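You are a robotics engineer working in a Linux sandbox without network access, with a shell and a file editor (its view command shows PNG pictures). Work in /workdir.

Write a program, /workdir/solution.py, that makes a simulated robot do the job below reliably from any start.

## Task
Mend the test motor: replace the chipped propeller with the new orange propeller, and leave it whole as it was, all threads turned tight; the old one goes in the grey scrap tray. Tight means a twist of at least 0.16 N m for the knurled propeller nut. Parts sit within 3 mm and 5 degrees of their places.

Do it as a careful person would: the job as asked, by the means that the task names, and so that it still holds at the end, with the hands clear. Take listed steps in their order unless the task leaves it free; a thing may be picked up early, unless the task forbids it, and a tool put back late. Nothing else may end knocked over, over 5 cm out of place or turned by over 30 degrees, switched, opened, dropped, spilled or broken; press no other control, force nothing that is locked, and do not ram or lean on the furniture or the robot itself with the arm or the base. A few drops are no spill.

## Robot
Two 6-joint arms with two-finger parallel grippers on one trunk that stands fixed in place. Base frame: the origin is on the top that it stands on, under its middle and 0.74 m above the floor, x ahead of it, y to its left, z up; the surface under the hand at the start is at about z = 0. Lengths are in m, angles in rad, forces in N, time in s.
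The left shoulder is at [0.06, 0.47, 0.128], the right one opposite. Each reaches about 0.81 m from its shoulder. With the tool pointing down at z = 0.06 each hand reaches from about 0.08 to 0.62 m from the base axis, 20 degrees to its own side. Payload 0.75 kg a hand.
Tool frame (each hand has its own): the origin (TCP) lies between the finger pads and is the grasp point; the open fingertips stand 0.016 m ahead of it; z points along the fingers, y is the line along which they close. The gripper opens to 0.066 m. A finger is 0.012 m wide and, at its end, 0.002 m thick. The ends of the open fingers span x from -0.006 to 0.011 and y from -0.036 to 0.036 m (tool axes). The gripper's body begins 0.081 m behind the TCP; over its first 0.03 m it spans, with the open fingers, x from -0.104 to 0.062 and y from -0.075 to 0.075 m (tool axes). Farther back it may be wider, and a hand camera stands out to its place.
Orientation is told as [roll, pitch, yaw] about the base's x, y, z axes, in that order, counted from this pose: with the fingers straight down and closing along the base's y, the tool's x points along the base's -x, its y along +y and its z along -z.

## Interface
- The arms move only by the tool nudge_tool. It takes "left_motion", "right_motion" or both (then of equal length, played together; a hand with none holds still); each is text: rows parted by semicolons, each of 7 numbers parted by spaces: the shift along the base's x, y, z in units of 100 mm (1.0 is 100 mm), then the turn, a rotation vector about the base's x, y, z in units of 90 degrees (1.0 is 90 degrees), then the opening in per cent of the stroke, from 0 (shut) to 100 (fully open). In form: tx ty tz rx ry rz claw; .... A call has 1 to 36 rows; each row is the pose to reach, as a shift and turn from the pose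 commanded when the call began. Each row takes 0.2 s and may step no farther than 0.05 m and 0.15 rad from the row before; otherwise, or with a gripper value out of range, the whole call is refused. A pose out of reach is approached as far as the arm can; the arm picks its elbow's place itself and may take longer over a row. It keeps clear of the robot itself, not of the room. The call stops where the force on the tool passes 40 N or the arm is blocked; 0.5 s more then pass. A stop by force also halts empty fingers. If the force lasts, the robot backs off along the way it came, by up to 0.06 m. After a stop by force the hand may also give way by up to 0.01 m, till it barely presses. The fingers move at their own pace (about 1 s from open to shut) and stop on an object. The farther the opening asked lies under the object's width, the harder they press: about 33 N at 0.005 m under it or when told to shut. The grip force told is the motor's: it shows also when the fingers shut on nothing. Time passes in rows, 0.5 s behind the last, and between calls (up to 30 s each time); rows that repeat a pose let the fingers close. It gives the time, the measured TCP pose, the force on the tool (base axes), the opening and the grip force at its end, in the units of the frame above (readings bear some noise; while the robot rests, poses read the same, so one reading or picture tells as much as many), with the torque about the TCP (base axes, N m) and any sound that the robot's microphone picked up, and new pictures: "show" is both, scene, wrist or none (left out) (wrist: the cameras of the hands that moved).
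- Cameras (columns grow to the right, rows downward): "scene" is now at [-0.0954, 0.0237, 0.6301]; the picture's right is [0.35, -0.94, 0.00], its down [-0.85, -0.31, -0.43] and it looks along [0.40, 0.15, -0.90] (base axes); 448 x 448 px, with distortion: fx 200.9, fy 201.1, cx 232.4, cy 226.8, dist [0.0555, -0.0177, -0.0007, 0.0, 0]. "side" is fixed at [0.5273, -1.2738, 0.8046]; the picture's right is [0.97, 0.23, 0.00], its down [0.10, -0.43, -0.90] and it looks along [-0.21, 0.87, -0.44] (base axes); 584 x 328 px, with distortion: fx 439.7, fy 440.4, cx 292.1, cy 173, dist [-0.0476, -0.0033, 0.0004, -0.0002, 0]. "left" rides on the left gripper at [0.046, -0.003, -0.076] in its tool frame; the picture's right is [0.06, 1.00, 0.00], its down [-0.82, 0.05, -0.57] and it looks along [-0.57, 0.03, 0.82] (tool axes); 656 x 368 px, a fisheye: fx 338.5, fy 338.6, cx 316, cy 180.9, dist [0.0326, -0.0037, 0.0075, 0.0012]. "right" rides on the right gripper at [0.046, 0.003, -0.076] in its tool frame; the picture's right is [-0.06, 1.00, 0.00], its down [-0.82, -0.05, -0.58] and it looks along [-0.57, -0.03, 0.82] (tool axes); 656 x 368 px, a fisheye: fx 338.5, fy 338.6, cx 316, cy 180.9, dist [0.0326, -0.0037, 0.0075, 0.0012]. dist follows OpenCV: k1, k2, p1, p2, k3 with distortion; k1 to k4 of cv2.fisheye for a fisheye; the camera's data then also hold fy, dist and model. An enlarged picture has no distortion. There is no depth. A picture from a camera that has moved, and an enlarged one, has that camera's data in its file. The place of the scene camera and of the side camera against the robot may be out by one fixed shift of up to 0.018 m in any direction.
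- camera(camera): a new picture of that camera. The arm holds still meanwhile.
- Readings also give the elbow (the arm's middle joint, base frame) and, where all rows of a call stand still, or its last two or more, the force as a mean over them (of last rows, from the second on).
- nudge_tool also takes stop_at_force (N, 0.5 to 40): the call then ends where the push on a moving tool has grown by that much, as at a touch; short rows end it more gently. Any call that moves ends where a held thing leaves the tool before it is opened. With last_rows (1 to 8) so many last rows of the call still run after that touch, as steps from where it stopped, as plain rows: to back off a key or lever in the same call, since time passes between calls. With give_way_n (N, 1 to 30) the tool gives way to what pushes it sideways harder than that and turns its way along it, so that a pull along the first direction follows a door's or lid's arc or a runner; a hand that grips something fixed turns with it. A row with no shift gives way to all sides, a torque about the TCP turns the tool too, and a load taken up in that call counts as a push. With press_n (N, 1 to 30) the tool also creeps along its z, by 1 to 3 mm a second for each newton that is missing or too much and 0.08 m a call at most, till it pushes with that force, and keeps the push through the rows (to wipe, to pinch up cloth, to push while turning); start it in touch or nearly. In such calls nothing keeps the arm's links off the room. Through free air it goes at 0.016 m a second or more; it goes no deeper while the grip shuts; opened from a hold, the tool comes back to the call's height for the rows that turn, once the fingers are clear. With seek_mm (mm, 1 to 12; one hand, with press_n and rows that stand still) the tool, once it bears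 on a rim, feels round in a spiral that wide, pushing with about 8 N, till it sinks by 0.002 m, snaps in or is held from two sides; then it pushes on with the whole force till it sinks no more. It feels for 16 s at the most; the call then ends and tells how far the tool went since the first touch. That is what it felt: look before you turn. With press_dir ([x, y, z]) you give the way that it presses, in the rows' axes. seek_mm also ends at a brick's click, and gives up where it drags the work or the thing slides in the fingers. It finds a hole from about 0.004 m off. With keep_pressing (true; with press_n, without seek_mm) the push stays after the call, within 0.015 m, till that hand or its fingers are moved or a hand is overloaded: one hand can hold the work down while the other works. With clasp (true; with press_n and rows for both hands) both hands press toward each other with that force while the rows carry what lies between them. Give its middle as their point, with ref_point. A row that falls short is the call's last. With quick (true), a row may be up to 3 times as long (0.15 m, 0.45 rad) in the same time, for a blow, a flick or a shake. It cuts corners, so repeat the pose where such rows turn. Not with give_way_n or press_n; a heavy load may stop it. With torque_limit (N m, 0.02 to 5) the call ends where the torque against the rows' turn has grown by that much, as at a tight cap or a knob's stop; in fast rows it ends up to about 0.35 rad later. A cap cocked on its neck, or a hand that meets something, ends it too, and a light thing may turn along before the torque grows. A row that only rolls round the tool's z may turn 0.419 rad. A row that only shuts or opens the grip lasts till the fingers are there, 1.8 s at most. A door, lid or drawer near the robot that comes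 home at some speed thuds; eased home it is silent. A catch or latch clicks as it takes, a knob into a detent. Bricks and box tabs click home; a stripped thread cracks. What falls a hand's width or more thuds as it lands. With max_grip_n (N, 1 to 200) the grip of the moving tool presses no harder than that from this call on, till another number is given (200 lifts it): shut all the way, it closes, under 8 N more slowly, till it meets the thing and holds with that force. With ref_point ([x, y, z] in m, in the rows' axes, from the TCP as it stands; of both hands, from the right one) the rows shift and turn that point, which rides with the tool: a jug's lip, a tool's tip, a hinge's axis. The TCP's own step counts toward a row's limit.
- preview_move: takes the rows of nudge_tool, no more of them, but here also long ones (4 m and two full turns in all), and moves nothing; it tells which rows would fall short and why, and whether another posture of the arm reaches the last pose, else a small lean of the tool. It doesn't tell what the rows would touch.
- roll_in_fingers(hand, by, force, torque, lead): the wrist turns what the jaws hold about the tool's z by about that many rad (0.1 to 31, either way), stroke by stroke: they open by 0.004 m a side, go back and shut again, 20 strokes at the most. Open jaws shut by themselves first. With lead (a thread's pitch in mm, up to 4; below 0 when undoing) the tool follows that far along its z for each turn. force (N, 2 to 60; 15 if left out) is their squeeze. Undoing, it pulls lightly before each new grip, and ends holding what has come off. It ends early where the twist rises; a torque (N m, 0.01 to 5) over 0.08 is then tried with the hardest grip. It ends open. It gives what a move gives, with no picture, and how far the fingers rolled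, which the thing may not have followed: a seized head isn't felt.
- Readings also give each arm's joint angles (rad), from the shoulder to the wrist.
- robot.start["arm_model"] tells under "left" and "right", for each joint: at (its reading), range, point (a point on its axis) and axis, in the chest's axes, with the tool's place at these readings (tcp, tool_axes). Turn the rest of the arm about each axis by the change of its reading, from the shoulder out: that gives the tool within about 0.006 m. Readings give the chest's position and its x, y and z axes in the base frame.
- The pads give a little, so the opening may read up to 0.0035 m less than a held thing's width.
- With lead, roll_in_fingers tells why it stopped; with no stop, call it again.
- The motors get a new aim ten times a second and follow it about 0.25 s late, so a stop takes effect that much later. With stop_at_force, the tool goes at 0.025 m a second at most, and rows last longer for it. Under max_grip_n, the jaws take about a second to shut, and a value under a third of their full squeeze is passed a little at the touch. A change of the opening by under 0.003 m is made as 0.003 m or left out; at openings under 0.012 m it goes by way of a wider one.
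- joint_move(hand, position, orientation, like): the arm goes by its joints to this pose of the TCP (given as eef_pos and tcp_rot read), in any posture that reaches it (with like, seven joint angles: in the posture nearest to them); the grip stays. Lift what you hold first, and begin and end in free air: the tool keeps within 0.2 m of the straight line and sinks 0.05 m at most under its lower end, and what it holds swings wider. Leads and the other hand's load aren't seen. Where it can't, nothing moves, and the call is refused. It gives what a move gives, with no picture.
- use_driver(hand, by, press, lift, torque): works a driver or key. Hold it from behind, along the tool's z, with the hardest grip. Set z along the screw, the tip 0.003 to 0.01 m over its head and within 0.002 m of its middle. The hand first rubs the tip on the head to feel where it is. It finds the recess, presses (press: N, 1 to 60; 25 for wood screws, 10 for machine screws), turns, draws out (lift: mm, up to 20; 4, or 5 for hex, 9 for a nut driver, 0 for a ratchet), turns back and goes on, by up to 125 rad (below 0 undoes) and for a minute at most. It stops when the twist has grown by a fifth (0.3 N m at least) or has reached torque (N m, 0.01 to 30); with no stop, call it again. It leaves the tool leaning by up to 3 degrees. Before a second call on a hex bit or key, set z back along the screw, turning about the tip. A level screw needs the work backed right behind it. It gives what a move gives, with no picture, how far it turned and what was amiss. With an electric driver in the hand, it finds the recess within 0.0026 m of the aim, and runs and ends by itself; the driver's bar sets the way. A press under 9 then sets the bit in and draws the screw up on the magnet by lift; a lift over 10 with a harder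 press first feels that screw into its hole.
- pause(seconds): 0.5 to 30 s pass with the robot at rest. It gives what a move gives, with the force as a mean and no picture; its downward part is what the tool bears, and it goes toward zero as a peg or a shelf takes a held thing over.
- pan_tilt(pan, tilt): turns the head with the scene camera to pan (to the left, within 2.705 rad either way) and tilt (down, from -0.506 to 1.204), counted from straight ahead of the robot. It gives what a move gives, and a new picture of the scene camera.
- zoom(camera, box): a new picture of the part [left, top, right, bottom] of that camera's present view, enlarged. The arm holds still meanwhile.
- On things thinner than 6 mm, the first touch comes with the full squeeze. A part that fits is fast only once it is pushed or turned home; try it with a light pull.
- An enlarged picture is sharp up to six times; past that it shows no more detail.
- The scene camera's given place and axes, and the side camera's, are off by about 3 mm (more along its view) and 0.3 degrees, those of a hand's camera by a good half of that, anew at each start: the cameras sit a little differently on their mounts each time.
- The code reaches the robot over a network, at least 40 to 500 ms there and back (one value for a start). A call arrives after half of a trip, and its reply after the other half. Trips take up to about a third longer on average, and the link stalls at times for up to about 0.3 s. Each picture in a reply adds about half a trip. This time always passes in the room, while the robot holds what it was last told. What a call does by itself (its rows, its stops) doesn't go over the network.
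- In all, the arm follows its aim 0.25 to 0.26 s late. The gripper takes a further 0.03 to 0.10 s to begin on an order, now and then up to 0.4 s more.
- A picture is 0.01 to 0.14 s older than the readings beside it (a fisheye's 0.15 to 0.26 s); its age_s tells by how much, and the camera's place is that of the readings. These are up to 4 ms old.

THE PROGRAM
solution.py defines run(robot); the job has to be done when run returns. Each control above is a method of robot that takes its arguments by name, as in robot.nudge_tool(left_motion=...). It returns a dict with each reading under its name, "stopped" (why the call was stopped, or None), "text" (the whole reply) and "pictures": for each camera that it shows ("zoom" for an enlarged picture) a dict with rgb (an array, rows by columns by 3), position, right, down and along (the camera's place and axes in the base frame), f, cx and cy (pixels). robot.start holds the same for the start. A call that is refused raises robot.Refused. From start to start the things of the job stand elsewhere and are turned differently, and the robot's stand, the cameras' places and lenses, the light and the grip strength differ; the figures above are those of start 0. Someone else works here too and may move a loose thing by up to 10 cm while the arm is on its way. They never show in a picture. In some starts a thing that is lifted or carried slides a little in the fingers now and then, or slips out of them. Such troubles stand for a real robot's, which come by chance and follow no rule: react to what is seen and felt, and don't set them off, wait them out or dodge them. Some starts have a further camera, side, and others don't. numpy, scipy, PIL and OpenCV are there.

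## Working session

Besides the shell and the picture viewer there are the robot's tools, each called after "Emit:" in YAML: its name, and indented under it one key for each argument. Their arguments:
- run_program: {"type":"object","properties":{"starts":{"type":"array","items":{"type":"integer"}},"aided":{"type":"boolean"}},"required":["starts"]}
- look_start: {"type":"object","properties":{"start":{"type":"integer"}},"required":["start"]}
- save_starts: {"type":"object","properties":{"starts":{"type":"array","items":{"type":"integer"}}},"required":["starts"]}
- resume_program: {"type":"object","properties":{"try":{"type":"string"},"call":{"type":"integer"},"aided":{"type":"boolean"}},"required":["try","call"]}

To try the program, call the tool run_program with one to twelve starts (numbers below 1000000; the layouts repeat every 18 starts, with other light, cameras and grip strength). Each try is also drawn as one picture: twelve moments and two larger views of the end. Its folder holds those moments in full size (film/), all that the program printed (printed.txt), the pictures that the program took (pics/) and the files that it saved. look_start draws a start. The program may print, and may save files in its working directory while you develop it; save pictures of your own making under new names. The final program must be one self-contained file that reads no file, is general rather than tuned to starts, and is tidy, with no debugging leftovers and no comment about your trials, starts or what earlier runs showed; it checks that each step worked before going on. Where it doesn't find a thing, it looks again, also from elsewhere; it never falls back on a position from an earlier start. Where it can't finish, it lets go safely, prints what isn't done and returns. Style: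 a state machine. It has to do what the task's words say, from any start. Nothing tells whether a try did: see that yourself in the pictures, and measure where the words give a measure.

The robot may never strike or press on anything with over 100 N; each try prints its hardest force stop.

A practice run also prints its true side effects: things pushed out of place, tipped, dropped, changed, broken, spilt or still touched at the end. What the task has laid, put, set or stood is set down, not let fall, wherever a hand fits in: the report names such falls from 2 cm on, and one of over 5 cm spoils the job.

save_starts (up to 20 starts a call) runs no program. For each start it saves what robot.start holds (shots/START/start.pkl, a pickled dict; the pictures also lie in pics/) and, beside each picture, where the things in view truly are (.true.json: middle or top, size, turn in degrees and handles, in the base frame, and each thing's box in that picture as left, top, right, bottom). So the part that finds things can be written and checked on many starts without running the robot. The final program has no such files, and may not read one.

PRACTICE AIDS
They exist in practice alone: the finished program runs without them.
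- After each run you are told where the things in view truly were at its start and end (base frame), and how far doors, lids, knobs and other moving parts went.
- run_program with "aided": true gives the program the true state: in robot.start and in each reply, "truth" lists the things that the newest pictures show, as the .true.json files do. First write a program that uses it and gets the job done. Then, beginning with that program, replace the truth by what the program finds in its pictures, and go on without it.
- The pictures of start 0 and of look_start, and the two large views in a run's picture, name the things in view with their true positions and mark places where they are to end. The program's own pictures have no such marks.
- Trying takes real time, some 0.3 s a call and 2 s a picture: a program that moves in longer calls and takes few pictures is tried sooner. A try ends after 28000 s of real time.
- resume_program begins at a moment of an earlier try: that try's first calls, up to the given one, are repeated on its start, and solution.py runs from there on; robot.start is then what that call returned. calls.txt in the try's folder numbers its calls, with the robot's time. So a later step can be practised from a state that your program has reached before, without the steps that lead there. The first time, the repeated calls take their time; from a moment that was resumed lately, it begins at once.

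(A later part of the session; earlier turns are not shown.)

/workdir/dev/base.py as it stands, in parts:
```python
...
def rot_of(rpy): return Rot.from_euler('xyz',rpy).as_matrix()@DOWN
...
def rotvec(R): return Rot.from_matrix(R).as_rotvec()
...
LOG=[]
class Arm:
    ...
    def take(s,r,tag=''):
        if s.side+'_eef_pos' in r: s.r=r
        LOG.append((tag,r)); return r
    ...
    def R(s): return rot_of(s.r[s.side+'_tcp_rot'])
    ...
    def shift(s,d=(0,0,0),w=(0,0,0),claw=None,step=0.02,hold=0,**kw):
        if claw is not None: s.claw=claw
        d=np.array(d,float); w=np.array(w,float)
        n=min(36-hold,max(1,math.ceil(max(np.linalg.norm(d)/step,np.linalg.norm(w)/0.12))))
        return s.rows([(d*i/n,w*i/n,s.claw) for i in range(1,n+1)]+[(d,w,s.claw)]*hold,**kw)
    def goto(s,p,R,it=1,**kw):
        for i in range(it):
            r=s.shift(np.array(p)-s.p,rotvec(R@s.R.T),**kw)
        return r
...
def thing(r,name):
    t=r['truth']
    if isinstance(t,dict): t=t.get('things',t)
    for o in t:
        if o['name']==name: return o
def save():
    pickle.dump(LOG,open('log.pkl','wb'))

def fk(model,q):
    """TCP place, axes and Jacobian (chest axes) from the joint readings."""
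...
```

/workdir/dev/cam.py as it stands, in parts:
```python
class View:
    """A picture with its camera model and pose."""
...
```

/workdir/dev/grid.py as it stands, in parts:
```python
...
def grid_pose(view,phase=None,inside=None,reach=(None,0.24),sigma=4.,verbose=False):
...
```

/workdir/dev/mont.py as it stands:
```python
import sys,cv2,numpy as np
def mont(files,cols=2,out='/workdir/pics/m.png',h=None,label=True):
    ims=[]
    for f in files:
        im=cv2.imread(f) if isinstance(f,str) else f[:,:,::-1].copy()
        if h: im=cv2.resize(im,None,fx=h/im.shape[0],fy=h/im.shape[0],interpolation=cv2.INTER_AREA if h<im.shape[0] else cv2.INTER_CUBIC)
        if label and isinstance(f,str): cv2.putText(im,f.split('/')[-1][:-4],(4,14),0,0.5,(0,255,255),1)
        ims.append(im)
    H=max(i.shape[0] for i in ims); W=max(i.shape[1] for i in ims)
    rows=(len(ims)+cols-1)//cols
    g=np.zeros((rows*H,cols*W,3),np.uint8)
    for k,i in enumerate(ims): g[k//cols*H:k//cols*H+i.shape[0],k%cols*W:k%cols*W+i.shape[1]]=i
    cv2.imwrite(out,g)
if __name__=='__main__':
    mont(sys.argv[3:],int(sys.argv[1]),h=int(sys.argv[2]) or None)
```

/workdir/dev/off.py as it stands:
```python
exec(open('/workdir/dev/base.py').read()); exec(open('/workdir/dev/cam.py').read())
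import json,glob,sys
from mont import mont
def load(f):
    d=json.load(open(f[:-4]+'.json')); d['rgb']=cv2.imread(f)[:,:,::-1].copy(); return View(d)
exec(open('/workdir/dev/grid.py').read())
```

```bash
cd /workdir/dev; cat > a3.py <<'EOF'
from off import *
for run in ('005_start0','005_start4'):
    A=np.load(run+'.npy')
    for j in (0,2,4):
        s=slice(1+18*j,19+18*j)
        print('j',j); print('  cmd',np.round((A[s,6+j]-A[0,6+j])*1000).astype(int))
        for k in (0,1,2,4):
            print('  q',k,np.round((A[s,18+k]-A[0,18+k])*1000).astype(int),' tau',np.round(A[s,12+k],1) if k==j else '')
EOF
python3 a3.py
cat > a4.py <<'EOF'
from off import *
for run in ('005_start0','005_start4'):
    log=pickle.load(open(f'../runs/{run}/log.pkl','rb'))
    st=log[0][1]; m=st['arm_model']['left']
    out=[]
    for tag,r in log:
        if 'arm' in r:
            v=View(r['pictures']['left']); p0,R0=v.pos.copy(),v.R.copy()
            a=r['arm']; p=np.array(a['left_eef_pos']); R=rot_of(a['left_tcp_rot'])
            i=grid_pose(v,inside=lambda X,Y:Y>-0.16)
            pc=R.T@(p0-p); Rc=R.T@R0
            Rt=v.R@Rc.T; pt=v.pos-Rt@pc
            J=fk(m,a['left_joint angles'])[2]
            d=np.r_[pt-p,rotvec(Rt@R.T)]
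            if not out: d0=d
            out.append(d)
            print(f"{tag:9s}",np.round(d[:3]*1000,1),np.round(np.degrees(d[3:]),2),' dq',np.round(np.linalg.solve(J,d-d0)*1000,0),np.round(pc*1000,1),round(i['good'],2))
EOF
python3 a4.py
```

```text
j 0
  cmd [ 30 -30 -25 -20 -15 -12  -9  -6  -3   0   3   6   9  12  15  20  30   0]
  q 0 [ 28 -26 -28 -22 -17  -8  -5  -5  -3  -3   0   4   7  11  14  18  30   6]  tau [-0.5 -0.1 -0.2  0.2 -0.3 -0.1 -0.3 -0.1  0.3 -0.5 -0.   0.  -0.2 -0.2  0.1 -0.4  0.4  0.2]
  q 1 [6 6 6 6 6 6 6 7 7 7 7 7 7 7 7 9 9 9]  tau 
  q 2 [-9 -5 -7 -7 -9 -7 -5 -7 -7 -7 -7 -7 -7 -7 -9 -9 -9 -7]  tau 
  q 4 [7 6 6 6 6 4 4 4 4 4 4 4 4 4 4 4 4 4]  tau 
j 2
  cmd [ 30 -31 -26 -21 -15 -12  -9  -6  -3   0   3   6   9  12  15  20  30   0]
  q 0 [4 2 2 2 2 2 4 4 4 2 2 2 2 2 4 4 4 4]  tau 
  q 1 [28 28 28 27 27 27 27 27 27 25 25 25 25 25 25 25 23 23]  tau 
  q 2 [ 12 -31 -33 -31 -29 -26 -21 -10 -10 -12  -7  -5  -2   0   5  14  19  -5]  tau [-2.7  2.1 -1.5 -3.  -1.7 -2.5 -2.9 -2.1 -2.   0.2 -3.2  0.1 -2.8 -2.8 -2.9 -2.9 -2.5  1.9]
  q 4 [ 4  6  6  2  2  2  2  0 -1  7  4  4  4  4  4  2  2  6]  tau 
j 4
  cmd [ 59 -61 -51 -41 -30 -24 -18 -12  -6   0   6  12  18  24  30  39  59   0]
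  q 0 [0 0 2 2 2 0 0 0 0 4 4 4 4 4 2 0 0 2]  tau 
  q 1 [20 20 18 18 18 18 18 18 18 18 18 18 18 18 16 16 16 16]  tau 
  q 2 [-7 -9 -7 -3 -3 -3  0 -2 -2 -2 -3 -3 -3 -3 -3 -3 -3 -7]  tau 
  q 4 [ 56 -48 -50 -48 -36 -26 -24 -12 -12  -3   6   6  13  20  27  34  60  13]  tau [-0.8  0.3 -1.6 -1.4 -0.7  0.2 -1.5  0.8  0.1  0.9 -0.1 -1.   0.1 -0.1  0.2 -1.1  0.5  0.9]
j 0
  cmd [ 30 -30 -25 -20 -15 -12  -9  -6  -3   0   3   6   9  12  15  20  30   0]
  q 0 [ 25 -31 -31 -26 -21 -19 -14 -14 -12  -8  -3   0   2   6   9  14  23  -3]  tau [ 0.  -0.1 -0.3  0.1 -0.4 -0.5  0.1 -0.1 -0.4 -0.4 -0.6 -0.4 -0.2 -0.1 -0.2 -0.9 -0.6 -0.1]
  q 1 [15 19 21 21 21 21 21 21 21 21 21 21 21 21 21 21 21 21]  tau 
  q 2 [-33 -39 -39 -35 -11  -7  -7  -7 -12 -18 -21 -35 -26 -12  -9 -11 -16 -12]  tau 
  q 4 [16 17 17 21  5  3  3  3  7 10 14 19 12  7  3  5  9  5]  tau 
j 2
  cmd [ 30 -35 -29 -23 -17 -13 -10  -7  -3   0   3   6   9  13  16  21  30   0]
  q 0 [-3 -1 -1 -1 -1 -1 -1 -1 -1 -1 -1 -1 -1 -1 -3 -3 -3 -3]  tau 
  q 1 [40 40 40 38 38 38 38 38 36 36 36 36 35 35 35 35 35 35]  tau 
  q 2 [  0 -84 -59 -42 -49 -44 -37 -35 -30 -19 -28 -16   7   7   0  -2  -2 -25]  tau [-3.   2.5 -2.8 -0.4  2.5 -3.   2.  -3.1 -3.2 -2.9  2.3 -3.2 -3.9 -2.6  2.2  0.6 -2.3  2.3]
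  q 4 [14 33 17 10 17 14 14 14 12  9 17 10  0  2  7  7 16 14]  tau 
j 4
  cmd [ 58 -63 -52 -41 -31 -25 -18 -12  -6   0   6  12  18  24  30  39  58   0]
  q 0 [-1 -1 -1 -1 -1 -1 -1 -1 -1 -1 -1 -1 -1 -1 -1 -1 -1 -3]  tau 
  q 1 [29 29 29 28 28 28 28 26 26 26 26 26 26 26 26 26 26 26]  tau 
  q 2 [ -4 -23 -25 -12 -19  10  -4  -2  -2   0 -19 -18 -21 -21  -2 -11  -4 -26]  tau 
  q 4 [ 54 -40 -40 -38 -23 -33 -17 -17  -7  -7  16  14  28  30  24  42  59  21]  tau [ 0.   2.4  2.  -2.8 -2.4  0.1  0.1 -3.3  1.2 -3.2  1.5 -2.4  1.8  0.3 -1.1 -1.2  0.8  1.6]
j0 0.03   [15.4  2.7  3.9] [-0.55  3.41  3.25]  dq [-0.  0.  0.  0.  0. -0.] [ 46.3  -3.5 -74.8] 0.95
j0 -0.03  [15.2  2.2  4.3] [-0.77  3.44  3.22]  dq [-0. -1.  1.  3. -2. -1.] [ 46.5  -3.1 -75. ] 0.95
j0 0.03   [15.5  2.7  4. ] [-0.5   3.38  3.29]  dq [ 0.  0. -1. -1.  1.  1.] [ 46.3  -3.6 -74.8] 0.93
j1 0.03   [15.8  2.5  4.6] [-0.63  3.42  3.28]  dq [-1.  1. -3.  1.  1. -0.] [ 46.3  -3.5 -74.5] 0.95
j1 -0.03  [15.1  2.3  4. ] [-0.66  3.44  3.24]  dq [ 0. -0.  1.  2. -2.  0.] [ 46.2  -3.2 -75.3] 0.97
j1 0.03   [16.   2.7  4.2] [-0.67  3.46  3.31]  dq [-2.  0. -1.  2. -0. -1.] [ 46.2  -3.8 -74.7] 0.94
j2 0.03   [15.8  2.6  4.6] [-0.64  3.39  3.38]  dq [-1. -0. -2.  1.  1.  1.] [ 46.4  -3.6 -74.7] 0.95
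j2 -0.03  [15.5  2.9  3.9] [-0.67  3.56  3.15]  dq [-2. -1.  1.  3. -1. -4.] [ 45.9  -3.3 -75.4] 0.95
j2 0.03   [15.4  2.2  4.4] [-0.56  3.38  3.37]  dq [ 1.  1. -4. -0.  2.  3.] [ 46.3  -3.2 -75.2] 0.96
j3 0.06   [16.   2.5  4.7] [-0.5   3.51  3.18]  dq [-1.  3. -8.  1.  6. -2.] [ 46.1  -3.5 -75.1] 0.94
j3 -0.06  [15.2  2.3  3.4] [-0.8   3.46  3.33]  dq [-1. -2.  4.  3. -6.  1.] [ 46.4  -3.2 -75.3] 0.95
j3 -0.03  [15.1  2.4  3.7] [-0.67  3.35  3.32]  dq [ 1. -2.  3.  0. -4.  2.] [ 46.2  -3.4 -75.2] 0.95
j3 0.03   [15.8  2.3  4.5] [-0.58  3.48  3.24]  dq [-1.  2. -5.  1.  3. -1.] [ 46.2  -3.6 -74.9] 0.94
j3 0.06   [15.9  2.4  4.5] [-0.58  3.45  3.22]  dq [-1.  2. -5.  1.  3. -1.] [ 46.4  -3.5 -74.9] 0.94
j4 0.06   [15.6  2.3  4.6] [-0.59  3.31  3.24]  dq [ 0.  1. -3. -1.  1.  0.] [ 46.5  -3.7 -74.9] 0.96
j4 -0.06  [15.2  3.1  3.8] [-0.71  3.56  3.27]  dq [-2. -3.  5.  4. -3. -1.] [ 45.8  -3.2 -74.9] 0.92
j4 -0.03  [15.6  2.7  3.9] [-0.74  3.51  3.26]  dq [-2. -1.  2.  3. -3. -2.] [ 46.5  -3.3 -75. ] 0.93
j4 0.03   [15.5  2.2  4.4] [-0.6   3.44  3.28]  dq [ 0.  1. -4.  1.  2.  0.] [ 46.3  -3.3 -75. ] 0.94
j4 0.06   [15.4  2.3  4.4] [-0.61  3.3   3.24]  dq [ 1.  0. -2. -1. -0.  0.] [ 46.1  -3.6 -75.2] 0.97
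j5 0.06   [15.5  2.5  4.4] [-0.62  3.45  3.26]  dq [-1.  0. -2.  1.  1. -0.] [ 46.3  -3.7 -74.7] 0.96
j5 -0.06  [15.7  2.3  4.3] [-0.6   3.43  3.28]  dq [-0.  1. -3.  1.  1.  0.] [ 46.4  -3.4 -74.8] 0.94
j5 -0.03  [15.6  2.5  4.1] [-0.63  3.49  3.24]  dq [-1.  1. -2.  2.  1. -1.] [ 46.2  -3.4 -74.9] 0.95
j5 0.03   [15.7  2.3  4. ] [-0.64  3.52  3.23]  dq [-1.  2. -3.  2.  1. -2.] [ 46.4  -3.4 -75.1] 0.94
j5 0.06   [15.3  2.3  4.3] [-0.67  3.55  3.19]  dq [-1.  1. -3.  3.  1. -2.] [ 46.1  -3.4 -74.8] 0.96
r0        [15.4  2.4  4.5] [-0.63  3.48  3.25]  dq [-1.  1. -3.  2.  2. -1.] [ 46.2  -3.1 -74.4] 0.95
r1        [15.2  3.   3.6] [-0.71  3.57  3.24]  dq [-2. -2.  4.  4. -3. -2.] [ 46.3  -3.2 -75.2] 0.95
r2        [15.1  2.6  3.4] [-0.8   3.58  3.15]  dq [-2. -2.  5.  5. -5. -3.] [ 45.9  -3.3 -75.6] 0.94
r3        [16.1  3.   4.5] [-0.64  3.51  3.2 ]  dq [-3.  0. -3.  2.  2. -3.] [ 46.1  -3.8 -74.6] 0.94
r4        [15.4  3.1  3.8] [-0.67  3.51  3.22]  dq [-2. -2.  4.  3. -3. -2.] [ 45.7  -3.5 -75.1] 0.94
r5        [15.6  2.3  4.4] [-0.62  3.31  3.22]  dq [ 0.  0. -2. -1. -0. -0.] [ 46.4  -3.3 -74.7] 0.94
r6        [16.   2.5  4.6] [-0.68  3.55  3.29]  dq [-2.  2. -4.  3.  2. -2.] [ 46.6  -3.7 -74.7] 0.96
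r7        [15.7  2.4  4.5] [-0.52  3.41  3.29]  dq [-0.  2. -5. -0.  3.  1.] [ 46.3  -3.7 -74.8] 0.97
r8        [15.5  2.7  4.1] [-0.51  3.39  3.38]  dq [-0.  1. -2. -0.  1.  2.] [ 46.1  -3.6 -74.7] 0.97
r9        [15.4  2.6  4.5] [-0.66  3.5   3.3 ]  dq [-1. -0. -2.  2.  1. -0.] [ 46.2  -3.5 -74.5] 0.95
r10       [15.6  2.5  4.3] [-0.68  3.44  3.36]  dq [-1. -0. -1.  2. -0.  1.] [ 46.4  -3.6 -75.3] 0.96
r11       [15.6  2.6  3.9] [-0.57  3.38  3.41]  dq [-0.  0. -1. -0. -0.  3.] [ 46.1  -3.7 -74.8] 0.95
r12       [15.6  2.1  4.1] [-0.3   3.4   3.38]  dq [ 1.  5. -8. -2.  7.  3.] [ 47.1  -3.1 -74.7] 0.96
r13       [15.4  2.5  4.3] [-0.57  3.35  3.44]  dq [ 0. -0. -1. -0.  0.  4.] [ 46.   -3.6 -74.7] 0.97
y-1.6     [16.9  3.3  4. ] [-0.7   3.44  3.35]  dq [-4. -0. -0.  2. -2. -3.] [ 46.1  -3.3 -74.9] 0.93
y-2.2     [18.7  2.8  4.3] [-0.58  3.6   3.23]  dq [ -7.   9. -15.   3.   8.  -7.] [ 45.7  -2.5 -75.1] 0.92
y-1.6     [16.7  3.3  4.1] [-0.67  3.5   3.07]  dq [-4.  1. -1.  2.  0. -7.] [ 45.6  -3.4 -75. ] 0.95
y-1.0     [15.3  2.4  4.1] [-0.6   3.36  3.29]  dq [ 0. -0. -0. -0. -1.  1.] [ 46.5  -3.8 -75.1] 0.96
y-0.4     [15.3  1.   4.5] [-0.57  3.57  3.24]  dq [  1.   6. -12.   3.   6.   1.] [ 46.6  -3.3 -75. ] 0.96
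y0.2      [14.9  0.3  4. ] [-0.56  3.35  3.24]  dq [  4.   6. -10.  -1.   3.   4.] [ 47.3  -3.4 -74.8] 0.96
j0 0.03   [18.  -3.4  2.8] [-1.77  0.82 -3.23]  dq [-0.  0.  0.  0.  0. -0.] [ 46.5  -2.2 -74.5] 0.92
j0 -0.03  [17.6 -5.4  2.5] [-1.99  0.76 -3.56]  dq [ 2.  3. -4.  2. -2. -3.] [ 47.1  -2.4 -74.8] 0.95
j0 0.03   [18.4 -4.2  2.5] [-1.97  0.87 -3.3 ]  dq [-1.  4. -6.  3.  0. -1.] [ 46.8  -2.2 -74.9] 0.94
j1 0.03   [17.5 -3.9  4.2] [-2.23  0.72 -3.31]  dq [ -0. -10.  14.   5. -11.  -1.] [ 46.5  -2.2 -74.1] 0.91
j1 -0.03  [18.4 -4.4 -1.5] [-1.86  1.08 -3.37]  dq [ -1.  -1.  17.   4. -14.  -2.] [ 47.3  -2.2 -76.5] 0.91
j1 0.03   [17.9 -4.4  1.6] [-2.16  0.83 -3.32]  dq [ -0.  -6.  16.   5. -14.  -1.] [ 46.8  -2.2 -75.2] 0.91
j2 0.03   [18.3 -4.8  3. ] [-2.1   0.88 -3.28]  dq [ -0.   5. -11.   5.   2.   0.] [ 47.   -2.2 -74.9] 0.97
j2 -0.03  [17.7 -4.4 -4.9] [-1.35  1.34 -3.39]  dq [  1.  -0.  28.   1. -16.  -1.] [ 47.3  -2.2 -76.6] 0.89
j2 0.03   [18.  -4.7  3. ] [-2.11  0.81 -3.28]  dq [ 0.  1. -3.  4. -3.  0.] [ 47.3  -2.2 -74.7] 0.95
j3 0.06   [18.  -4.9  2.8] [-2.15  0.71 -3.3 ]  dq [ 1. -1.  3.  3. -8. -0.] [ 47.3  -2.  -74.8] 0.92
j3 -0.06  [17.4 -5.1  2.1] [-2.06  1.24 -3.47]  dq [ -0.  10. -16.   9.   8.  -2.] [ 46.7  -1.8 -74.8] 0.93
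j3 -0.03  [19.  -4.   1.4] [-1.77  0.73 -3.23]  dq [-0.  5. -3. -1. -2. -1.] [ 47.1  -2.3 -75.6] 0.93
j3 0.03   [18.6 -4.3  2.8] [-1.89  0.62 -3.26]  dq [ 1.  2. -4. -1. -2. -0.] [ 46.9  -2.3 -74.8] 0.96
j3 0.06   [17.9 -4.4  2.4] [-2.21  0.74 -3.2 ]  dq [ -0.  -9.  18.   4. -16.   0.] [ 47.1  -2.  -75. ] 0.94
j4 0.06   [19.4 -6.2  0.3] [-2.49  0.68 -3.26]  dq [ -1.   2.   4.   7. -17.   0.] [ 47.5  -2.4 -76.3] 0.95
j4 -0.06  [17.3 -3.9  1.2] [-1.65  0.94 -3.32]  dq [ 2. -0.  6.  0. -3. -0.] [ 46.9  -2.1 -75.4] 0.93
j4 -0.03  [18.5 -4.7  3.4] [-2.08  0.7  -3.37]  dq [  0.   4. -10.   2.   1.  -2.] [ 47.   -2.2 -74.3] 0.92
j4 0.03   [18.1 -4.5  2.7] [-2.08  0.94 -3.32]  dq [-1.  3. -5.  5. -1. -1.] [ 47.   -2.2 -74.7] 0.96
j4 0.06   [18.7 -5.7  1.6] [-2.4   0.7  -3.29]  dq [ -0.  -0.   5.   6. -14.   0.] [ 47.4  -2.3 -75.5] 0.96
j5 0.06   [18.5 -4.6  2. ] [-2.02  0.8  -3.73]  dq [-0.  2. -2.  3. -4. -8.] [ 47.2  -2.2 -75.4] 0.92
j5 -0.06  [18.  -4.5  1.5] [-1.94  0.86 -3.  ]  dq [ 0. -0.  5.  3. -7.  5.] [ 47.   -2.3 -75.1] 0.94
j5 -0.03  [17.4 -4.3  2.5] [-2.06  0.69 -3.29]  dq [  1. -10.  19.   2. -15.   0.] [ 46.9  -2.2 -74.9] 0.93
j5 0.03   [17.8 -4.   3.7] [-2.14  0.83 -3.55]  dq [-1. -3.  3.  5. -4. -5.] [ 47.   -2.5 -74.2] 0.94
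j5 0.06   [17.8 -4.3  2.3] [-2.07  0.78 -3.36]  dq [  0.  -6.  12.   3. -11.  -1.] [ 46.9  -2.3 -74.7] 0.95
r0        [17.7 -4.4  2.9] [-2.02  0.83 -3.31]  dq [ 0. -1.  2.  3. -4. -0.] [ 47.1  -2.  -74.8] 0.9
r1        [17.4 -4.   2.4] [-1.81  1.03 -3.34]  dq [ 0.  2. -3.  3.  3. -1.] [ 46.7  -2.2 -74.6] 0.95
r2        [17.  -4.9  2.1] [-1.85  0.56 -3.46]  dq [  4.  -9.  20.  -2. -15.  -1.] [ 46.9  -2.  -75.1] 0.95
r3        [18.5 -4.3  2.8] [-2.06  0.81 -3.33]  dq [-1.  2. -4.  4. -2. -2.] [ 46.5  -2.8 -74.4] 0.94
r4        [17.6 -4.3  2. ] [-2.15  1.   -3.38]  dq [-1. -4. 10.  7. -9. -2.] [ 46.8  -2.1 -75.1] 0.93
r5        [17.9 -6.7  6. ] [-2.35  0.2  -3.49]  dq [  5.   2. -15.  -0.  -2.  -0.] [ 47.2  -2.2 -73.7] 0.94
r6        [18.1 -3.8  2.1] [-1.99  0.51 -3.24]  dq [  1. -11.  24.  -1. -19.  -1.] [ 46.7  -2.4 -75.1] 0.88
r7        [17.4 -4.6  2.4] [-2.28  1.13 -3.3 ]  dq [-1. -2.  5. 11. -6.  0.] [ 46.8  -2.  -74.9] 0.92
r8        [17.6 -4.3  3.2] [-2.04  0.93 -3.27]  dq [-0.  0. -2.  5. -1.  0.] [ 46.6  -2.5 -74.8] 0.92
r9        [17.9 -4.6  3.3] [-1.88  0.8  -3.36]  dq [  1.   6. -13.   1.   5.  -1.] [ 47.   -2.3 -74.6] 0.94
r10       [18.6 -5.6  2.2] [-2.46  0.7  -3.22]  dq [ -1.  -2.   5.   7. -14.   1.] [ 47.3  -1.9 -75.1] 0.92
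r11       [18.1 -3.8  2.7] [-2.23  1.25 -3.3 ]  dq [-4.  2. -3. 11.  1. -2.] [ 47.1  -2.3 -74.9] 0.95
r12       [17.9 -4.4  4.5] [-2.12  0.84 -3.45]  dq [ -0.   2. -10.   4.   3.  -3.] [ 46.8  -2.3 -73.9] 0.95
r13       [16.8 -5.4  3.7] [-2.07  0.79 -3.25]  dq [ 3.  0. -4.  4. -1.  4.] [ 47.2  -1.4 -74.7] 0.94
y-1.6     [18.2 -4.8  2.5] [-1.78  0.93 -3.32]  dq [  1.  15. -28.   2.  14.   0.] [ 47.1  -1.9 -74.8] 0.94
y-2.2     [18.8 -6.3 -0.9] [-1.58  1.25 -3.46]  dq [  2.  39. -60.   3.  29.  -1.] [ 47.4  -3.1 -76.2] 0.95
y-1.6     [19.  -5.5  4. ] [-1.99  0.9  -3.78]  dq [  0.  25. -52.   4.  25.  -8.] [ 47.2  -2.4 -74.2] 0.93
y-1.0     [18.1 -4.6  2.3] [-2.09  0.94 -3.66]  dq [-0.  2. -3.  5. -2. -7.] [ 47.   -1.9 -74.9] 0.91
y-0.4     [18.  -3.2  2.7] [-1.94  0.86 -3.76]  dq [ -1.  -5.   9.   2.  -6. -10.] [ 46.2  -2.6 -74.6] 0.95
y0.2      [17.1 -3.9  1.9] [-2.09  0.87 -3.83]  dq [  0. -12.  25.   4. -17.  -9.] [ 46.   -2.3 -75. ] 0.97
```

```bash
cd /workdir/dev; cat > e3.py <<'EOF'
def run(robot):
    L=Arm(robot); Rr=Arm(robot,'right')
    LOG.append(('start',robot.start))
    st=thing(robot.start,'motor test stand'); c=np.array(st['centre']); yaw=math.radians(st['yaw'])
    Rr.goto([0.25,-0.35,0.28],rot_of([0,0,0]))
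    R=rot_of([0,0,-1.0])
    def show(tag):
        r=L.r
        print(f"{tag:8s} t={r['time_s']:6.1f}",np.round((L.p-L.cp)*1000,1),np.round(rotvec(L.R@L.cR.T)*1000),np.round(np.array(r['left_joint angles'])[[0,1,3,4,5,6]]*1000).astype(int),r['left_force'])
    def watch(n=4):
        for i in range(n):
            L.take(robot.pause(seconds=0.5)); show(' pause')
    L.goto([c[0],c[1],0.2],R); show('goto'); watch(5)
    L.shift([0,0,-0.03]); show('down'); watch(5)
    for i in range(3):
        L.shift([0,0,0]); show('zero')
    watch(2)
    L.shift([0,0,0],hold=10); show('zero10'); watch(2)
    L.shift([0,0,-0.005],step=0.0005); show('slowdn'); watch(3)
    L.shift([0.005,0,0],step=0.0005); show('slowx'); watch(3)
    L.shift([0,0.005,0],step=0.0005); show('slowy'); watch(3)
    L.shift([0,0,0.03],step=0.003); show('slowup'); watch(3)
    save()
EOF
cat base.py e3.py > ../solution.py
```

```text
(no output)
```

Emit:
run_program:
  starts: [4]
  aided: true

```text
start 4: the program ran to its end; ended at 54 s after 37 calls; force stops 0; side effects: none; picture: runs/006_start4/film.png
truly, at the start (base frame, m): motor test stand middle [0.431, 0.086, 0.061], turned -88.0 degrees; orange propeller middle [0.457, 0.284, 0.006], turned -99.0 degrees; white spinner cone middle [0.431, 0.086, 0.115], turned -88.0 degrees; chipped propeller middle [0.431, 0.096, 0.083], turned -88.0 degrees; scrap top [0.287, -0.06, 0.004], turned -97.0 degrees; grey scrap tray middle [0.287, -0.06, 0.011], turned -97.0 degrees; yellow supply lead middle [0.316, -0.251, 0.003]; yellow plug middle [0.355, -0.29, 0.006], turned -90.0 degrees; white plug middle [0.374, -0.343, 0.006], turned -90.0 degrees; leaflet middle [0.636, -0.004, 0.133], turned -87.0 degrees; white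 lead middle [0.279, -0.395, 0.002]
truly, at the end (base frame, m): motor test stand middle [0.431, 0.086, 0.061], turned -88.0 degrees; orange propeller middle [0.457, 0.284, 0.006], turned -99.0 degrees; white spinner cone middle [0.431, 0.086, 0.115], turned -88.0 degrees; chipped propeller middle [0.431, 0.096, 0.083], turned -88.0 degrees; scrap top [0.287, -0.06, 0.004], turned -97.0 degrees; leaflet middle [0.636, -0.004, 0.133], turned -87.0 degrees; grey scrap tray middle [0.287, -0.06, 0.011], turned -97.0 degrees; white lead middle [0.279, -0.395, 0.002]; white plug middle [0.374, -0.343, 0.006], turned -90.0 degrees; yellow plug middle [0.355, -0.29, 0.006], turned -90.0 degrees; yellow supply lead middle [0.316, -0.251, 0.003]; white plug middle [0.374, -0.447, 0.006], turned -90.0 degrees; red plug middle [0.378, -0.493, 0.006], turned -90.0 degrees; purple hard-case pack middle [0.472, -0.625, 0.028], turned -90.0 degrees
[ 798  735  707   14 1742 -197] [12.4, -12.4, 3.1]
zero     t=  19.8 [ -0.1  -0.7 -20.2] [21. 40.  3.] [ 798  735  709   14 1742 -197] [11.4, -11.4, 2.3]
zero     t=  20.7 [ -0.1  -0.6 -19.9] [21. 40.  3.] [ 798  733  709   14 1742 -197] [10.4, -11.0, 2.5]
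zero     t=  21.6 [ -0.1  -0.6 -19.7] [19. 39.  3.] [ 798  733  709   14 1742 -197] [10.4, -11.4, 2.7]
 pause   t=  22.7 [ -0.1  -0.5 -19.5] [19. 39.  3.] [ 798  733  709   14 1742 -197] [10.2, -9.9, 1.3]
 pause   t=  23.9 [ -0.3  -0.4 -19.3] [20. 38.  3.] [ 798  731  709   14 1742 -197] [8.8, -9.9, 1.4]
zero10   t=  26.7 [ -0.1  -0.3 -18.4] [18. 37.  3.] [ 798  730  710   14 1742 -197] [8.0, -8.8, 1.6]
 pause   t=  27.9 [ -0.1  -0.3 -18.1] [18. 37.  3.] [ 798  730  710   14 1742 -197] [8.2, -7.6, 1.5]
 pause   t=  29.1 [  0.1  -0.3 -18. ] [16. 36.  3.] [ 798  730  710   14 1742 -197] [7.5, -7.4, 0.8]
slowdn   t=  31.7 [ -0.5   0.3 -20.6] [21. 41.  3.] [ 798  728  738   14 1721 -197] [15.9, -16.8, 4.4]
 pause   t=  32.9 [ -0.7   0.3 -20.9] [21. 41.  3.] [ 798  726  742   14 1717 -197] [15.8, -16.3, 4.6]
 pause   t=  34.1 [ -0.7   0.4 -20.7] [21. 41.  3.] [ 798  726  744   14 1717 -197] [14.6, -16.2, 4.1]
 pause   t=  35.2 [ -0.8   0.4 -20.5] [21. 41.  3.] [ 798  724  744   14 1717 -197] [14.0, -13.5, 3.0]
slowx    t=  37.9 [ -2.3   0.8 -13.2] [10. 29.  3.] [ 792  724  721   14 1726 -202] [-7.3, 5.8, -5.9]
 pause   t=  39.1 [ -2.2   0.8 -12.8] [ 9. 28.  3.] [ 792  723  719   14 1726 -202] [-6.2, 5.0, -4.2]
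 pause   t=  40.2 [ -2.1   0.8 -12.3] [ 9. 28.  3.] [ 792  723  719   14 1726 -202] [-5.1, 4.5, -5.2]
 pause   t=  41.4 [ -2.    0.8 -12. ] [ 7. 27.  3.] [ 792  723  717   16 1728 -202] [-4.3, 4.7, -3.7]
slowy    t=  44.0 [ -1.2  -0.8 -16.9] [15. 37.  4.] [ 787  723  735   16 1721 -208] [12.8, -13.2, 3.3]
 pause   t=  45.2 [ -1.2  -0.7 -16.7] [15. 37.  4.] [ 787  721  737   16 1721 -208] [11.3, -11.4, 3.5]
 pause   t=  46.4 [ -1.2  -0.6 -16.6] [14. 36.  4.] [ 787  721  737   16 1721 -208] [12.1, -11.2, 3.0]
 pause   t=  47.5 [ -1.2  -0.5 -16.4] [14. 36.  5.] [ 785  721  737   16 1721 -208] [9.7, -9.4, 1.7]
slowup   t=  50.2 [-1.7  1.  -1.2] [-7. 15.  3.] [ 785  730  565   16 1852 -208] [-13.7, 13.2, -6.8]
 pause   t=  51.4 [-1.6  1.  -1.1] [-7. 15.  3.] [ 785  730  564   16 1854 -208] [-13.4, 13.4, -5.7]
 pause   t=  52.5 [-1.5  1.  -1. ] [-7. 15.  3.] [ 785  731  564   16 1854 -208] [-12.9, 11.9, -5.6]
 pause   t=  53.7 [-1.4  1.  -1. ] [-7. 15.  3.] [ 785  731  562   16 1854 -208] [-10.9, 10.0, -6.4]
```

```bash
cd /workdir; head -14 runs/006_start4/printed.txt
```

```text
goto     t=   6.3 [-1.4  0.7 -1.7] [-4. 12.  1.] [ 799  749  515   12 1885 -195] [-13.1, 12.5, -6.5]
 pause   t=   7.5 [-0.9  0.3 -1.7] [-4. 12.  0.] [ 799  754  506   12 1888 -197] [-9.6, 10.2, -4.8]
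 pause   t=   8.6 [-0.8  0.2 -1.6] [-4. 12.  0.] [ 799  754  506   12 1888 -197] [-9.1, 9.9, -3.6]
 pause   t=   9.8 [-0.7  0.2 -1.7] [-4. 12.  0.] [ 799  754  504   12 1888 -197] [-8.9, 7.6, -4.8]
 pause   t=  11.0 [-0.7  0.2 -1.8] [-4. 12.  1.] [ 799  754  504   12 1888 -197] [-7.0, 7.6, -3.3]
 pause   t=  12.2 [-0.6  0.2 -1.9] [-4. 12.  1.] [ 799  754  504   12 1888 -197] [-8.0, 7.4, -2.9]
down     t=  13.2 [  0.   -0.6 -21.1] [24. 40.  3.] [ 799  738  703   12 1747 -197] [16.0, -16.6, 4.1]
 pause   t=  14.4 [ -0.1  -1.  -21.2] [22. 40.  3.] [ 799  738  705   14 1744 -197] [14.9, -16.2, 4.3]
 pause   t=  15.5 [ -0.2  -0.9 -21. ] [22. 40.  3.] [ 799  737  707   14 1744 -197] [13.7, -14.4, 3.6]
 pause   t=  16.6 [ -0.2  -0.8 -20.8] [22. 40.  3.] [ 799  737  707   14 1744 -197] [12.8, -14.7, 3.4]
 pause   t=  17.8 [ -0.1  -0.8 -20.7] [21. 40.  3.] [ 798  735  707   14 1742 -197] [12.2, -13.4, 2.9]
 pause   t=  19.0 [ -0.1  -0.8 -20.4] [21. 40.  3.] [ 798  735  707   14 1742 -197] [12.4, -12.4, 3.1]
zero     t=  19.8 [ -0.1  -0.7 -20.2] [21. 40.  3.] [ 798  735  709   14 1742 -197] [11.4, -11.4, 2.3]
zero     t=  20.7 [ -0.1  -0.6 -19.9] [21. 40.  3.] [ 798  733  709   14 1742 -197] [10.4, -11.0, 2.5]
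```

```bash
cd /workdir/dev; cat >> base.py <<'EOF'
IDX=[0,1,3,4,5,6]
def ik(m,q,p,R):
    q=np.array(q,float)
    for i in range(6):
        t,Q,J=fk(m,q); q[IDX]+=np.linalg.solve(J,np.r_[p-t,rotvec(R@Q.T)])
    return q
EOF
cat > e4.py <<'EOF'
def run(robot):
    L=Arm(robot); Rr=Arm(robot,'right')
    m=robot.start['arm_model']['left']; ch=np.array(robot.start['chest position'])
    st=thing(robot.start,'motor test stand'); c=np.array(st['centre']); yaw=math.radians(st['yaw'])
    Rr.goto([0.25,-0.35,0.28],rot_of([0,0,0]))
    R=rot_of([0,0,-1.0])
    out=[]
    for P in ([c[0],c[1],0.2],[0.3,0.33,0.09]):
        L.goto([P[0],P[1],0.2],R); L.goto(P,R)
        q0=ik(m,L.r['left_joint angles'],L.cp-ch,L.cR)
        cur=np.zeros(6)
        def ramp(a,n):
            nonlocal cur
            rows=[]
            for i in range(1,n+1):
                q=q0.copy(); q[IDX]+=cur+(a-cur)*i/n
                p,Q,_=fk(m,q); rows.append((p+ch-L.cp,rotvec(Q@L.cR.T),100))
            L.rows(rows); cur=a
            q=ik(m,L.r['left_joint angles'],L.p-ch,L.R); J=fk(m,q)[2]
            tau=J.T@np.r_[L.r['left_force'],L.r['left_wrist_torque']]
            out.append(np.r_[a,(q-q0)[IDX],tau])
        A=np.array([0.02,0.04,0.02,0.03,0.03,0.03])*np.array([1,1,1,1,1,1])
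        for k,n in ((1,8),(-1,12),(-0.8,3),(-0.6,3),(-0.4,3),(-0.2,3),(0,3),(0.2,3),(0.4,3),(0.6,3),(0.8,3),(1,3),(0.8,3),(0.6,3),(0.4,3),(0.2,3),(0,3),(-0.2,3),(-0.4,3),(-0.6,3),(-0.8,3),(0,4)):
            ramp(A*k,n)
    np.save('out.npy',np.array(out))
EOF
cat base.py e4.py > ../solution.py
```

```text
(no output)
```

Emit:
run_program:
  starts: [0,4,21]
  aided: true

```text
start 0: the program ran to its end; ended at 81 s after 49 calls; force stops 0; side effects: none; picture: runs/007_start0/film.png
truly, at the start (base frame, m): motor test stand middle [0.325, 0.084, 0.061], turned -130.0 degrees; orange propeller middle [0.293, 0.359, 0.006], turned -160.0 degrees; white spinner cone middle [0.325, 0.084, 0.115], turned -130.0 degrees; chipped propeller middle [0.331, 0.092, 0.083], turned -130.0 degrees; scrap top [0.219, -0.121, 0.004], turned -94.0 degrees; grey scrap tray middle [0.219, -0.121, 0.011], turned -94.0 degrees; yellow supply lead middle [0.266, -0.25, 0.003]; leaflet middle [0.573, 0.118, 0.133], turned -95.0 degrees; yellow plug middle [0.305, -0.29, 0.006], turned -90.0 degrees; white plug middle [0.325, -0.343, 0.006], turned -90.0 degrees
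truly, at the end (base frame, m): motor test stand middle [0.325, 0.084, 0.061], turned -130.0 degrees; orange propeller middle [0.293, 0.359, 0.006], turned -160.0 degrees; white spinner cone middle [0.325, 0.084, 0.115], turned -130.0 degrees; chipped propeller middle [0.331, 0.092, 0.083], turned -130.0 degrees; scrap top [0.219, -0.121, 0.004], turned -94.0 degrees; white lead middle [0.229, -0.395, 0.002]; white plug middle [0.325, -0.343, 0.006], turned -90.0 degrees; yellow plug middle [0.305, -0.29, 0.006], turned -90.0 degrees; yellow supply lead middle [0.266, -0.25, 0.003]; white plug middle [0.325, -0.447, 0.006], turned -90.0 degrees; red plug middle [0.328, -0.493, 0.006], turned -90.0 degrees; leaflet middle [0.573, 0.118, 0.133], turned -95.0 degrees; grey scrap tray middle [0.219, -0.121, 0.011], turned -94.0 degrees; purple hard-case pack middle [0.422, -0.625, 0.028], turned -90.0 degrees

start 4: the program ran to its end; ended at 75 s after 49 calls; force stops 0; side effects: none; picture: runs/007_start4/film.png
truly, at the start (base frame, m): motor test stand middle [0.431, 0.086, 0.061], turned -88.0 degrees; orange propeller middle [0.457, 0.284, 0.006], turned -99.0 degrees; white spinner cone middle [0.431, 0.086, 0.115], turned -88.0 degrees; chipped propeller middle [0.431, 0.096, 0.083], turned -88.0 degrees; scrap top [0.287, -0.06, 0.004], turned -97.0 degrees; grey scrap tray middle [0.287, -0.06, 0.011], turned -97.0 degrees; yellow supply lead middle [0.316, -0.251, 0.003]; yellow plug middle [0.355, -0.29, 0.006], turned -90.0 degrees; white plug middle [0.374, -0.343, 0.006], turned -90.0 degrees; leaflet middle [0.636, -0.004, 0.133], turned -87.0 degrees; white lead middle [0.279, -0.395, 0.002]
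truly, at the end (base frame, m): motor test stand middle [0.431, 0.086, 0.061], turned -88.0 degrees; orange propeller middle [0.457, 0.284, 0.006], turned -99.0 degrees; white spinner cone middle [0.431, 0.086, 0.115], turned -88.0 degrees; chipped propeller middle [0.431, 0.096, 0.083], turned -88.0 degrees; scrap top [0.287, -0.06, 0.004], turned -97.0 degrees; white lead middle [0.279, -0.395, 0.002]; white plug middle [0.374, -0.343, 0.006], turned -90.0 degrees; yellow plug middle [0.355, -0.29, 0.006], turned -90.0 degrees; yellow supply lead middle [0.316, -0.251, 0.003]; white plug middle [0.374, -0.447, 0.006], turned -90.0 degrees; red plug middle [0.378, -0.493, 0.006], turned -90.0 degrees; grey scrap tray middle [0.287, -0.06, 0.011], turned -97.0 degrees; purple hard-case pack middle [0.472, -0.625, 0.028], turned -90.0 degrees

start 21: the program ran to its end; ended at 74 s after 49 calls; force stops 0; side effects: none; picture: runs/007_start21/film.png
truly, at the start (base frame, m): motor test stand middle [0.255, 0.153, 0.061], turned -86.0 degrees; orange propeller middle [0.361, 0.317, 0.006], turned 153.0 degrees; white spinner cone middle [0.255, 0.153, 0.115], turned -86.0 degrees; chipped propeller middle [0.254, 0.163, 0.083], turned -86.0 degrees; scrap top [0.226, -0.038, 0.004], turned -87.0 degrees; white plug middle [0.324, -0.447, 0.006], turned -90.0 degrees; red plug middle [0.328, -0.493, 0.006], turned -90.0 degrees; purple hard-case pack middle [0.422, -0.625, 0.028], turned -90.0 degrees; white plug middle [0.324, -0.343, 0.006], turned -90.0 degrees; white lead middle [0.229, -0.395, 0.002]; yellow plug middle [0.305, -0.29, 0.006], turned -90.0 degrees; yellow supply lead middle [0.266, -0.251, 0.003]
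truly, at the end (base frame, m): motor test stand middle [0.255, 0.153, 0.061], turned -86.0 degrees; orange propeller middle [0.361, 0.317, 0.006], turned 153.0 degrees; white spinner cone middle [0.255, 0.153, 0.115], turned -86.0 degrees; chipped propeller middle [0.254, 0.163, 0.083], turned -86.0 degrees; scrap top [0.226, -0.038, 0.004], turned -87.0 degrees; white lead middle [0.229, -0.395, 0.002]; white plug middle [0.324, -0.343, 0.006], turned -90.0 degrees; yellow plug middle [0.305, -0.29, 0.006], turned -90.0 degrees; yellow supply lead middle [0.266, -0.251, 0.003]; white plug middle [0.324, -0.447, 0.006], turned -90.0 degrees; red plug middle [0.328, -0.493, 0.006], turned -90.0 degrees; grey scrap tray middle [0.226, -0.038, 0.011], turned -87.0 degrees; leaflet middle [0.591, 0.054, 0.133], turned -88.0 degrees; purple hard-case pack middle [0.422, -0.625, 0.028], turned -90.0 degrees
```

```bash
cd /workdir; python3 -c "
import numpy as np,glob
np.set_printoptions(linewidth=200,suppress=True)
for f in sorted(glob.glob('runs/007_*/out.npy')):
    O=np.load(f)
    for A in (O[:22],O[22:]):
        print(f)
        for j in range(6):
            e=(A[:,j]-A[:,6+j])*1000; k=np.polyfit(e,A[:,12+j],1)
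            print(j,' '.join(f'{x:4.0f}' for x in e),f' kp {k[0]*1000:.0f} e0 {-k[1]/k[0]:.1f} res {np.std(A[:,12+j]-np.polyval(k,e)):.2f} tau {A[:,12+j].min():.2f} {A[:,12+j].max():.2f}')
"
```

```text
runs/007_start0/out.npy
0    4    2    5    4    2    5    6    7    7    5    4    7    3    1    2    1    1    2    3    3    4    5  kp -28 e0 3.7 res 0.24 tau -0.54 0.48
1   11  -39  -30  -20  -14   -4    3    6    4   13    7    5   -3  -11  -18  -26  -34  -35  -30  -36  -38   -6  kp -56 e0 -7.8 res 0.63 tau -1.64 2.28
2   -8   -9   -1   -4   -2   -1   -1   -4    1  -12   -8   -6   -9  -13  -14  -11  -11  -16  -16  -14   -9   -3  kp -41 e0 -8.7 res 1.27 tau -2.29 2.26
3   -4  -11   -7   -6   -5   -8   -8   -8   -5   -4   -5   -9  -13  -10  -11  -12  -15  -13  -13  -15  -15   -8  kp -32 e0 -9.8 res 0.09 tau -0.29 0.27
4    9   -5    2    8    3    1   -3    2    4   11    6    4   -4   -6    3   -2   -3   -2    2   -3   -4    9  kp -62 e0 -1.7 res 0.92 tau -1.68 1.58
5    2    3    8    7    2    7   10   12   10   10    7   10    5   -0   -3    4    2   -1    4    1    7    7  kp -2 e0 5.3 res 0.02 tau -0.03 0.06
runs/007_start0/out.npy
0   12    8   10    9   11    4    8    9   10   12   16   13   10    8    7    9    5    7    8    8    6   13  kp -4 e0 1.8 res 0.12 tau -0.22 0.19
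1   19  -15   -8    1    9   12   15   14   16   17   18   15    8   -0   -9  -15  -20  -15  -17  -14  -15   13  kp -70 e0 3.9 res 0.27 tau -1.21 1.60
2   -2  -11   -4   -1    2    5    1    2    5    3    2    0   -5   -6   -5   -6   -3   -7   -8   -8   -5    6  kp -145 e0 -0.8 res 0.66 tau -1.25 1.96
3   -9  -19  -13  -11  -17  -12  -12  -14  -13  -15  -17  -15  -17  -13  -15  -17  -14  -16  -18  -19  -13  -13  kp -22 e0 -16.3 res 0.11 tau -0.26 0.18
4   -3  -14   -7   -4   -7   -8   -3   -5   -6   -4   -6   -7  -13  -17  -19  -16  -17  -13  -17  -18  -19   -8  kp -22 e0 -13.1 res 0.34 tau -0.59 0.93
5   15   20   16   24   23   11   17   14   20   23   22   24   16   11   13   23   16   14   18   17   18   25  kp -5 e0 17.2 res 0.03 tau -0.08 0.06
runs/007_start21/out.npy
0    4   -3    3    4    1    4    3    1    0    3    0    2   -3   -3   -3   -4   -4   -4   -3   -3   -3    1  kp -66 e0 -1.2 res 0.20 tau -0.61 0.59
1    9  -24  -15   -7    1    8   10    7   10   11    6    9    0   -9  -15  -24  -29  -22  -29  -31  -29    4  kp -80 e0 -6.4 res 0.29 tau -1.57 2.31
2    1  -16  -12   -7   -3   -2   -2    0   -2   -1    1    0   -5   -8  -12  -12  -10  -12  -12   -9  -11    1  kp -153 e0 -8.1 res 0.68 tau -1.79 1.73
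3    1   -1    3    1    5   -1    0    3    4    1    6    2   -1   -4    2    0   -3   -1   -3   -2   -3    3  kp -44 e0 -0.4 res 0.16 tau -0.40 0.37
4    7    6    8    8   10   10    9    9    8   11    6    6   -0    1   -1   -6   -3    4   -1   -5   -1   12  kp -38 e0 -2.7 res 0.29 tau -1.09 0.42
5    7   -2    6    1    2    8    1    4   -2    6   -5   -1   -7   -4   -8   -9   -5   -2   -3   -6   -9   -3  kp -2 e0 -3.1 res 0.03 tau -0.04 0.06
runs/007_start21/out.npy
0    5    2    5    6    7    8    5    7    5    7    6    5    2    0    2    1    2    3    3    4    6    8  kp -49 e0 2.7 res 0.14 tau -0.35 0.30
1   17  -18  -10   -2    8   16   18   16   17   17   15   18    9    1   -7  -13  -17  -16  -19  -20  -16   13  kp -79 e0 2.8 res 0.24 tau -1.41 1.96
2   -1  -13   -8   -4   -2   -3   -3   -2    0   -1    2   -1   -5  -10  -13  -15  -14  -11  -13   -9  -11    1  kp -196 e0 -6.7 res 0.60 tau -1.89 1.87
3   -2   -9   -3   -6   -6   -6   -4   -5   -2   -6   -2   -2   -6   -9  -10   -8  -10   -7   -8  -10  -10   -9  kp -32 e0 -8.2 res 0.14 tau -0.30 0.32
4    7   -6   -1    5   -0    4    3    4    3    3    1    1   -5   -3   -5   -3   -7   -8   -8  -10   -9    5  kp -46 e0 -3.7 res 0.23 tau -0.81 0.77
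5    2    7    5   10    9    8   10    7   10    9    8    5    2    4    4    3    5    4    8    6   11    8  kp -3 e0 6.6 res 0.04 tau -0.07 0.07
runs/007_start4/out.npy
0   10    3    8   10    8    9    8    8    8    8    8    9    5    5    4    5    3    4    5    5    5    8  kp -80 e0 6.8 res 0.31 tau -0.59 0.54
1   12  -39  -22  -14   -7   -3    4    3    5   14   17    1   -8  -15  -25  -30  -42  -47  -50  -39  -45   -7  kp -38 e0 -14.1 res 1.24 tau -2.03 2.80
2  -15  -10  -23   -8   -6   -4  -22   -2  -10  -26  -26    1   -3  -19    3  -11   10    9   25   -2    8  -24  kp 38 e0 1.0 res 1.61 tau -3.71 2.44
3  -15  -16  -14  -16  -13  -15  -11  -15  -13  -14  -13  -13  -19  -16  -20  -20  -18  -19  -18  -16  -22  -11  kp -31 e0 -15.7 res 0.13 tau -0.27 0.25
4    9   -5   10    0   -1   -3   10    0    0   10   15   -2   -7    2  -10   -2  -15  -14  -21   -5  -13   12  kp -9 e0 -54.9 res 1.58 tau -3.99 1.73
5   -1   -1    4    6    6    3    4    2    5    4    5    2   -3   -4   -9    0   -3   -1   -4   -6    1    6  kp 0 e0 49.2 res 0.02 tau -0.04 0.04
runs/007_start4/out.npy
0   15   13   16   16   17   17   14   15   16   18   15   16   18   16   16   15   14   15   15   15   15   19  kp -1 e0 55.8 res 0.21 tau -0.33 0.51
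1   21  -14   -6    2   12   20   19   19   18   21   19   21   13    4   -3   -9   -8  -10  -16  -16  -12   20  kp -71 e0 7.9 res 0.27 tau -1.18 1.71
2    4   -7   -2    3    3    3    4    3    5    4    4    3   -1   -4   -7   -6   -6   -5   -5   -6   -7    3  kp -191 e0 -0.8 res 0.48 tau -1.47 1.56
3  -14  -22  -19  -15  -18  -18  -17  -20  -15  -22  -16  -19  -21  -20  -22  -22  -21  -23  -22  -26  -23  -18  kp -52 e0 -19.1 res 0.10 tau -0.30 0.44
4  -12  -20  -14  -15  -12  -11  -11  -12  -15  -13  -16  -13  -20  -25  -24  -26  -20  -21  -23  -21  -21   -9  kp -33 e0 -21.9 res 0.29 tau -0.93 0.55
5   20   23   28   24   26   23   25   27   23   26   24   23   26   23   25   22   25   31   26   28   26   30  kp 2 e0 25.0 res 0.05 tau -0.09 0.08
```

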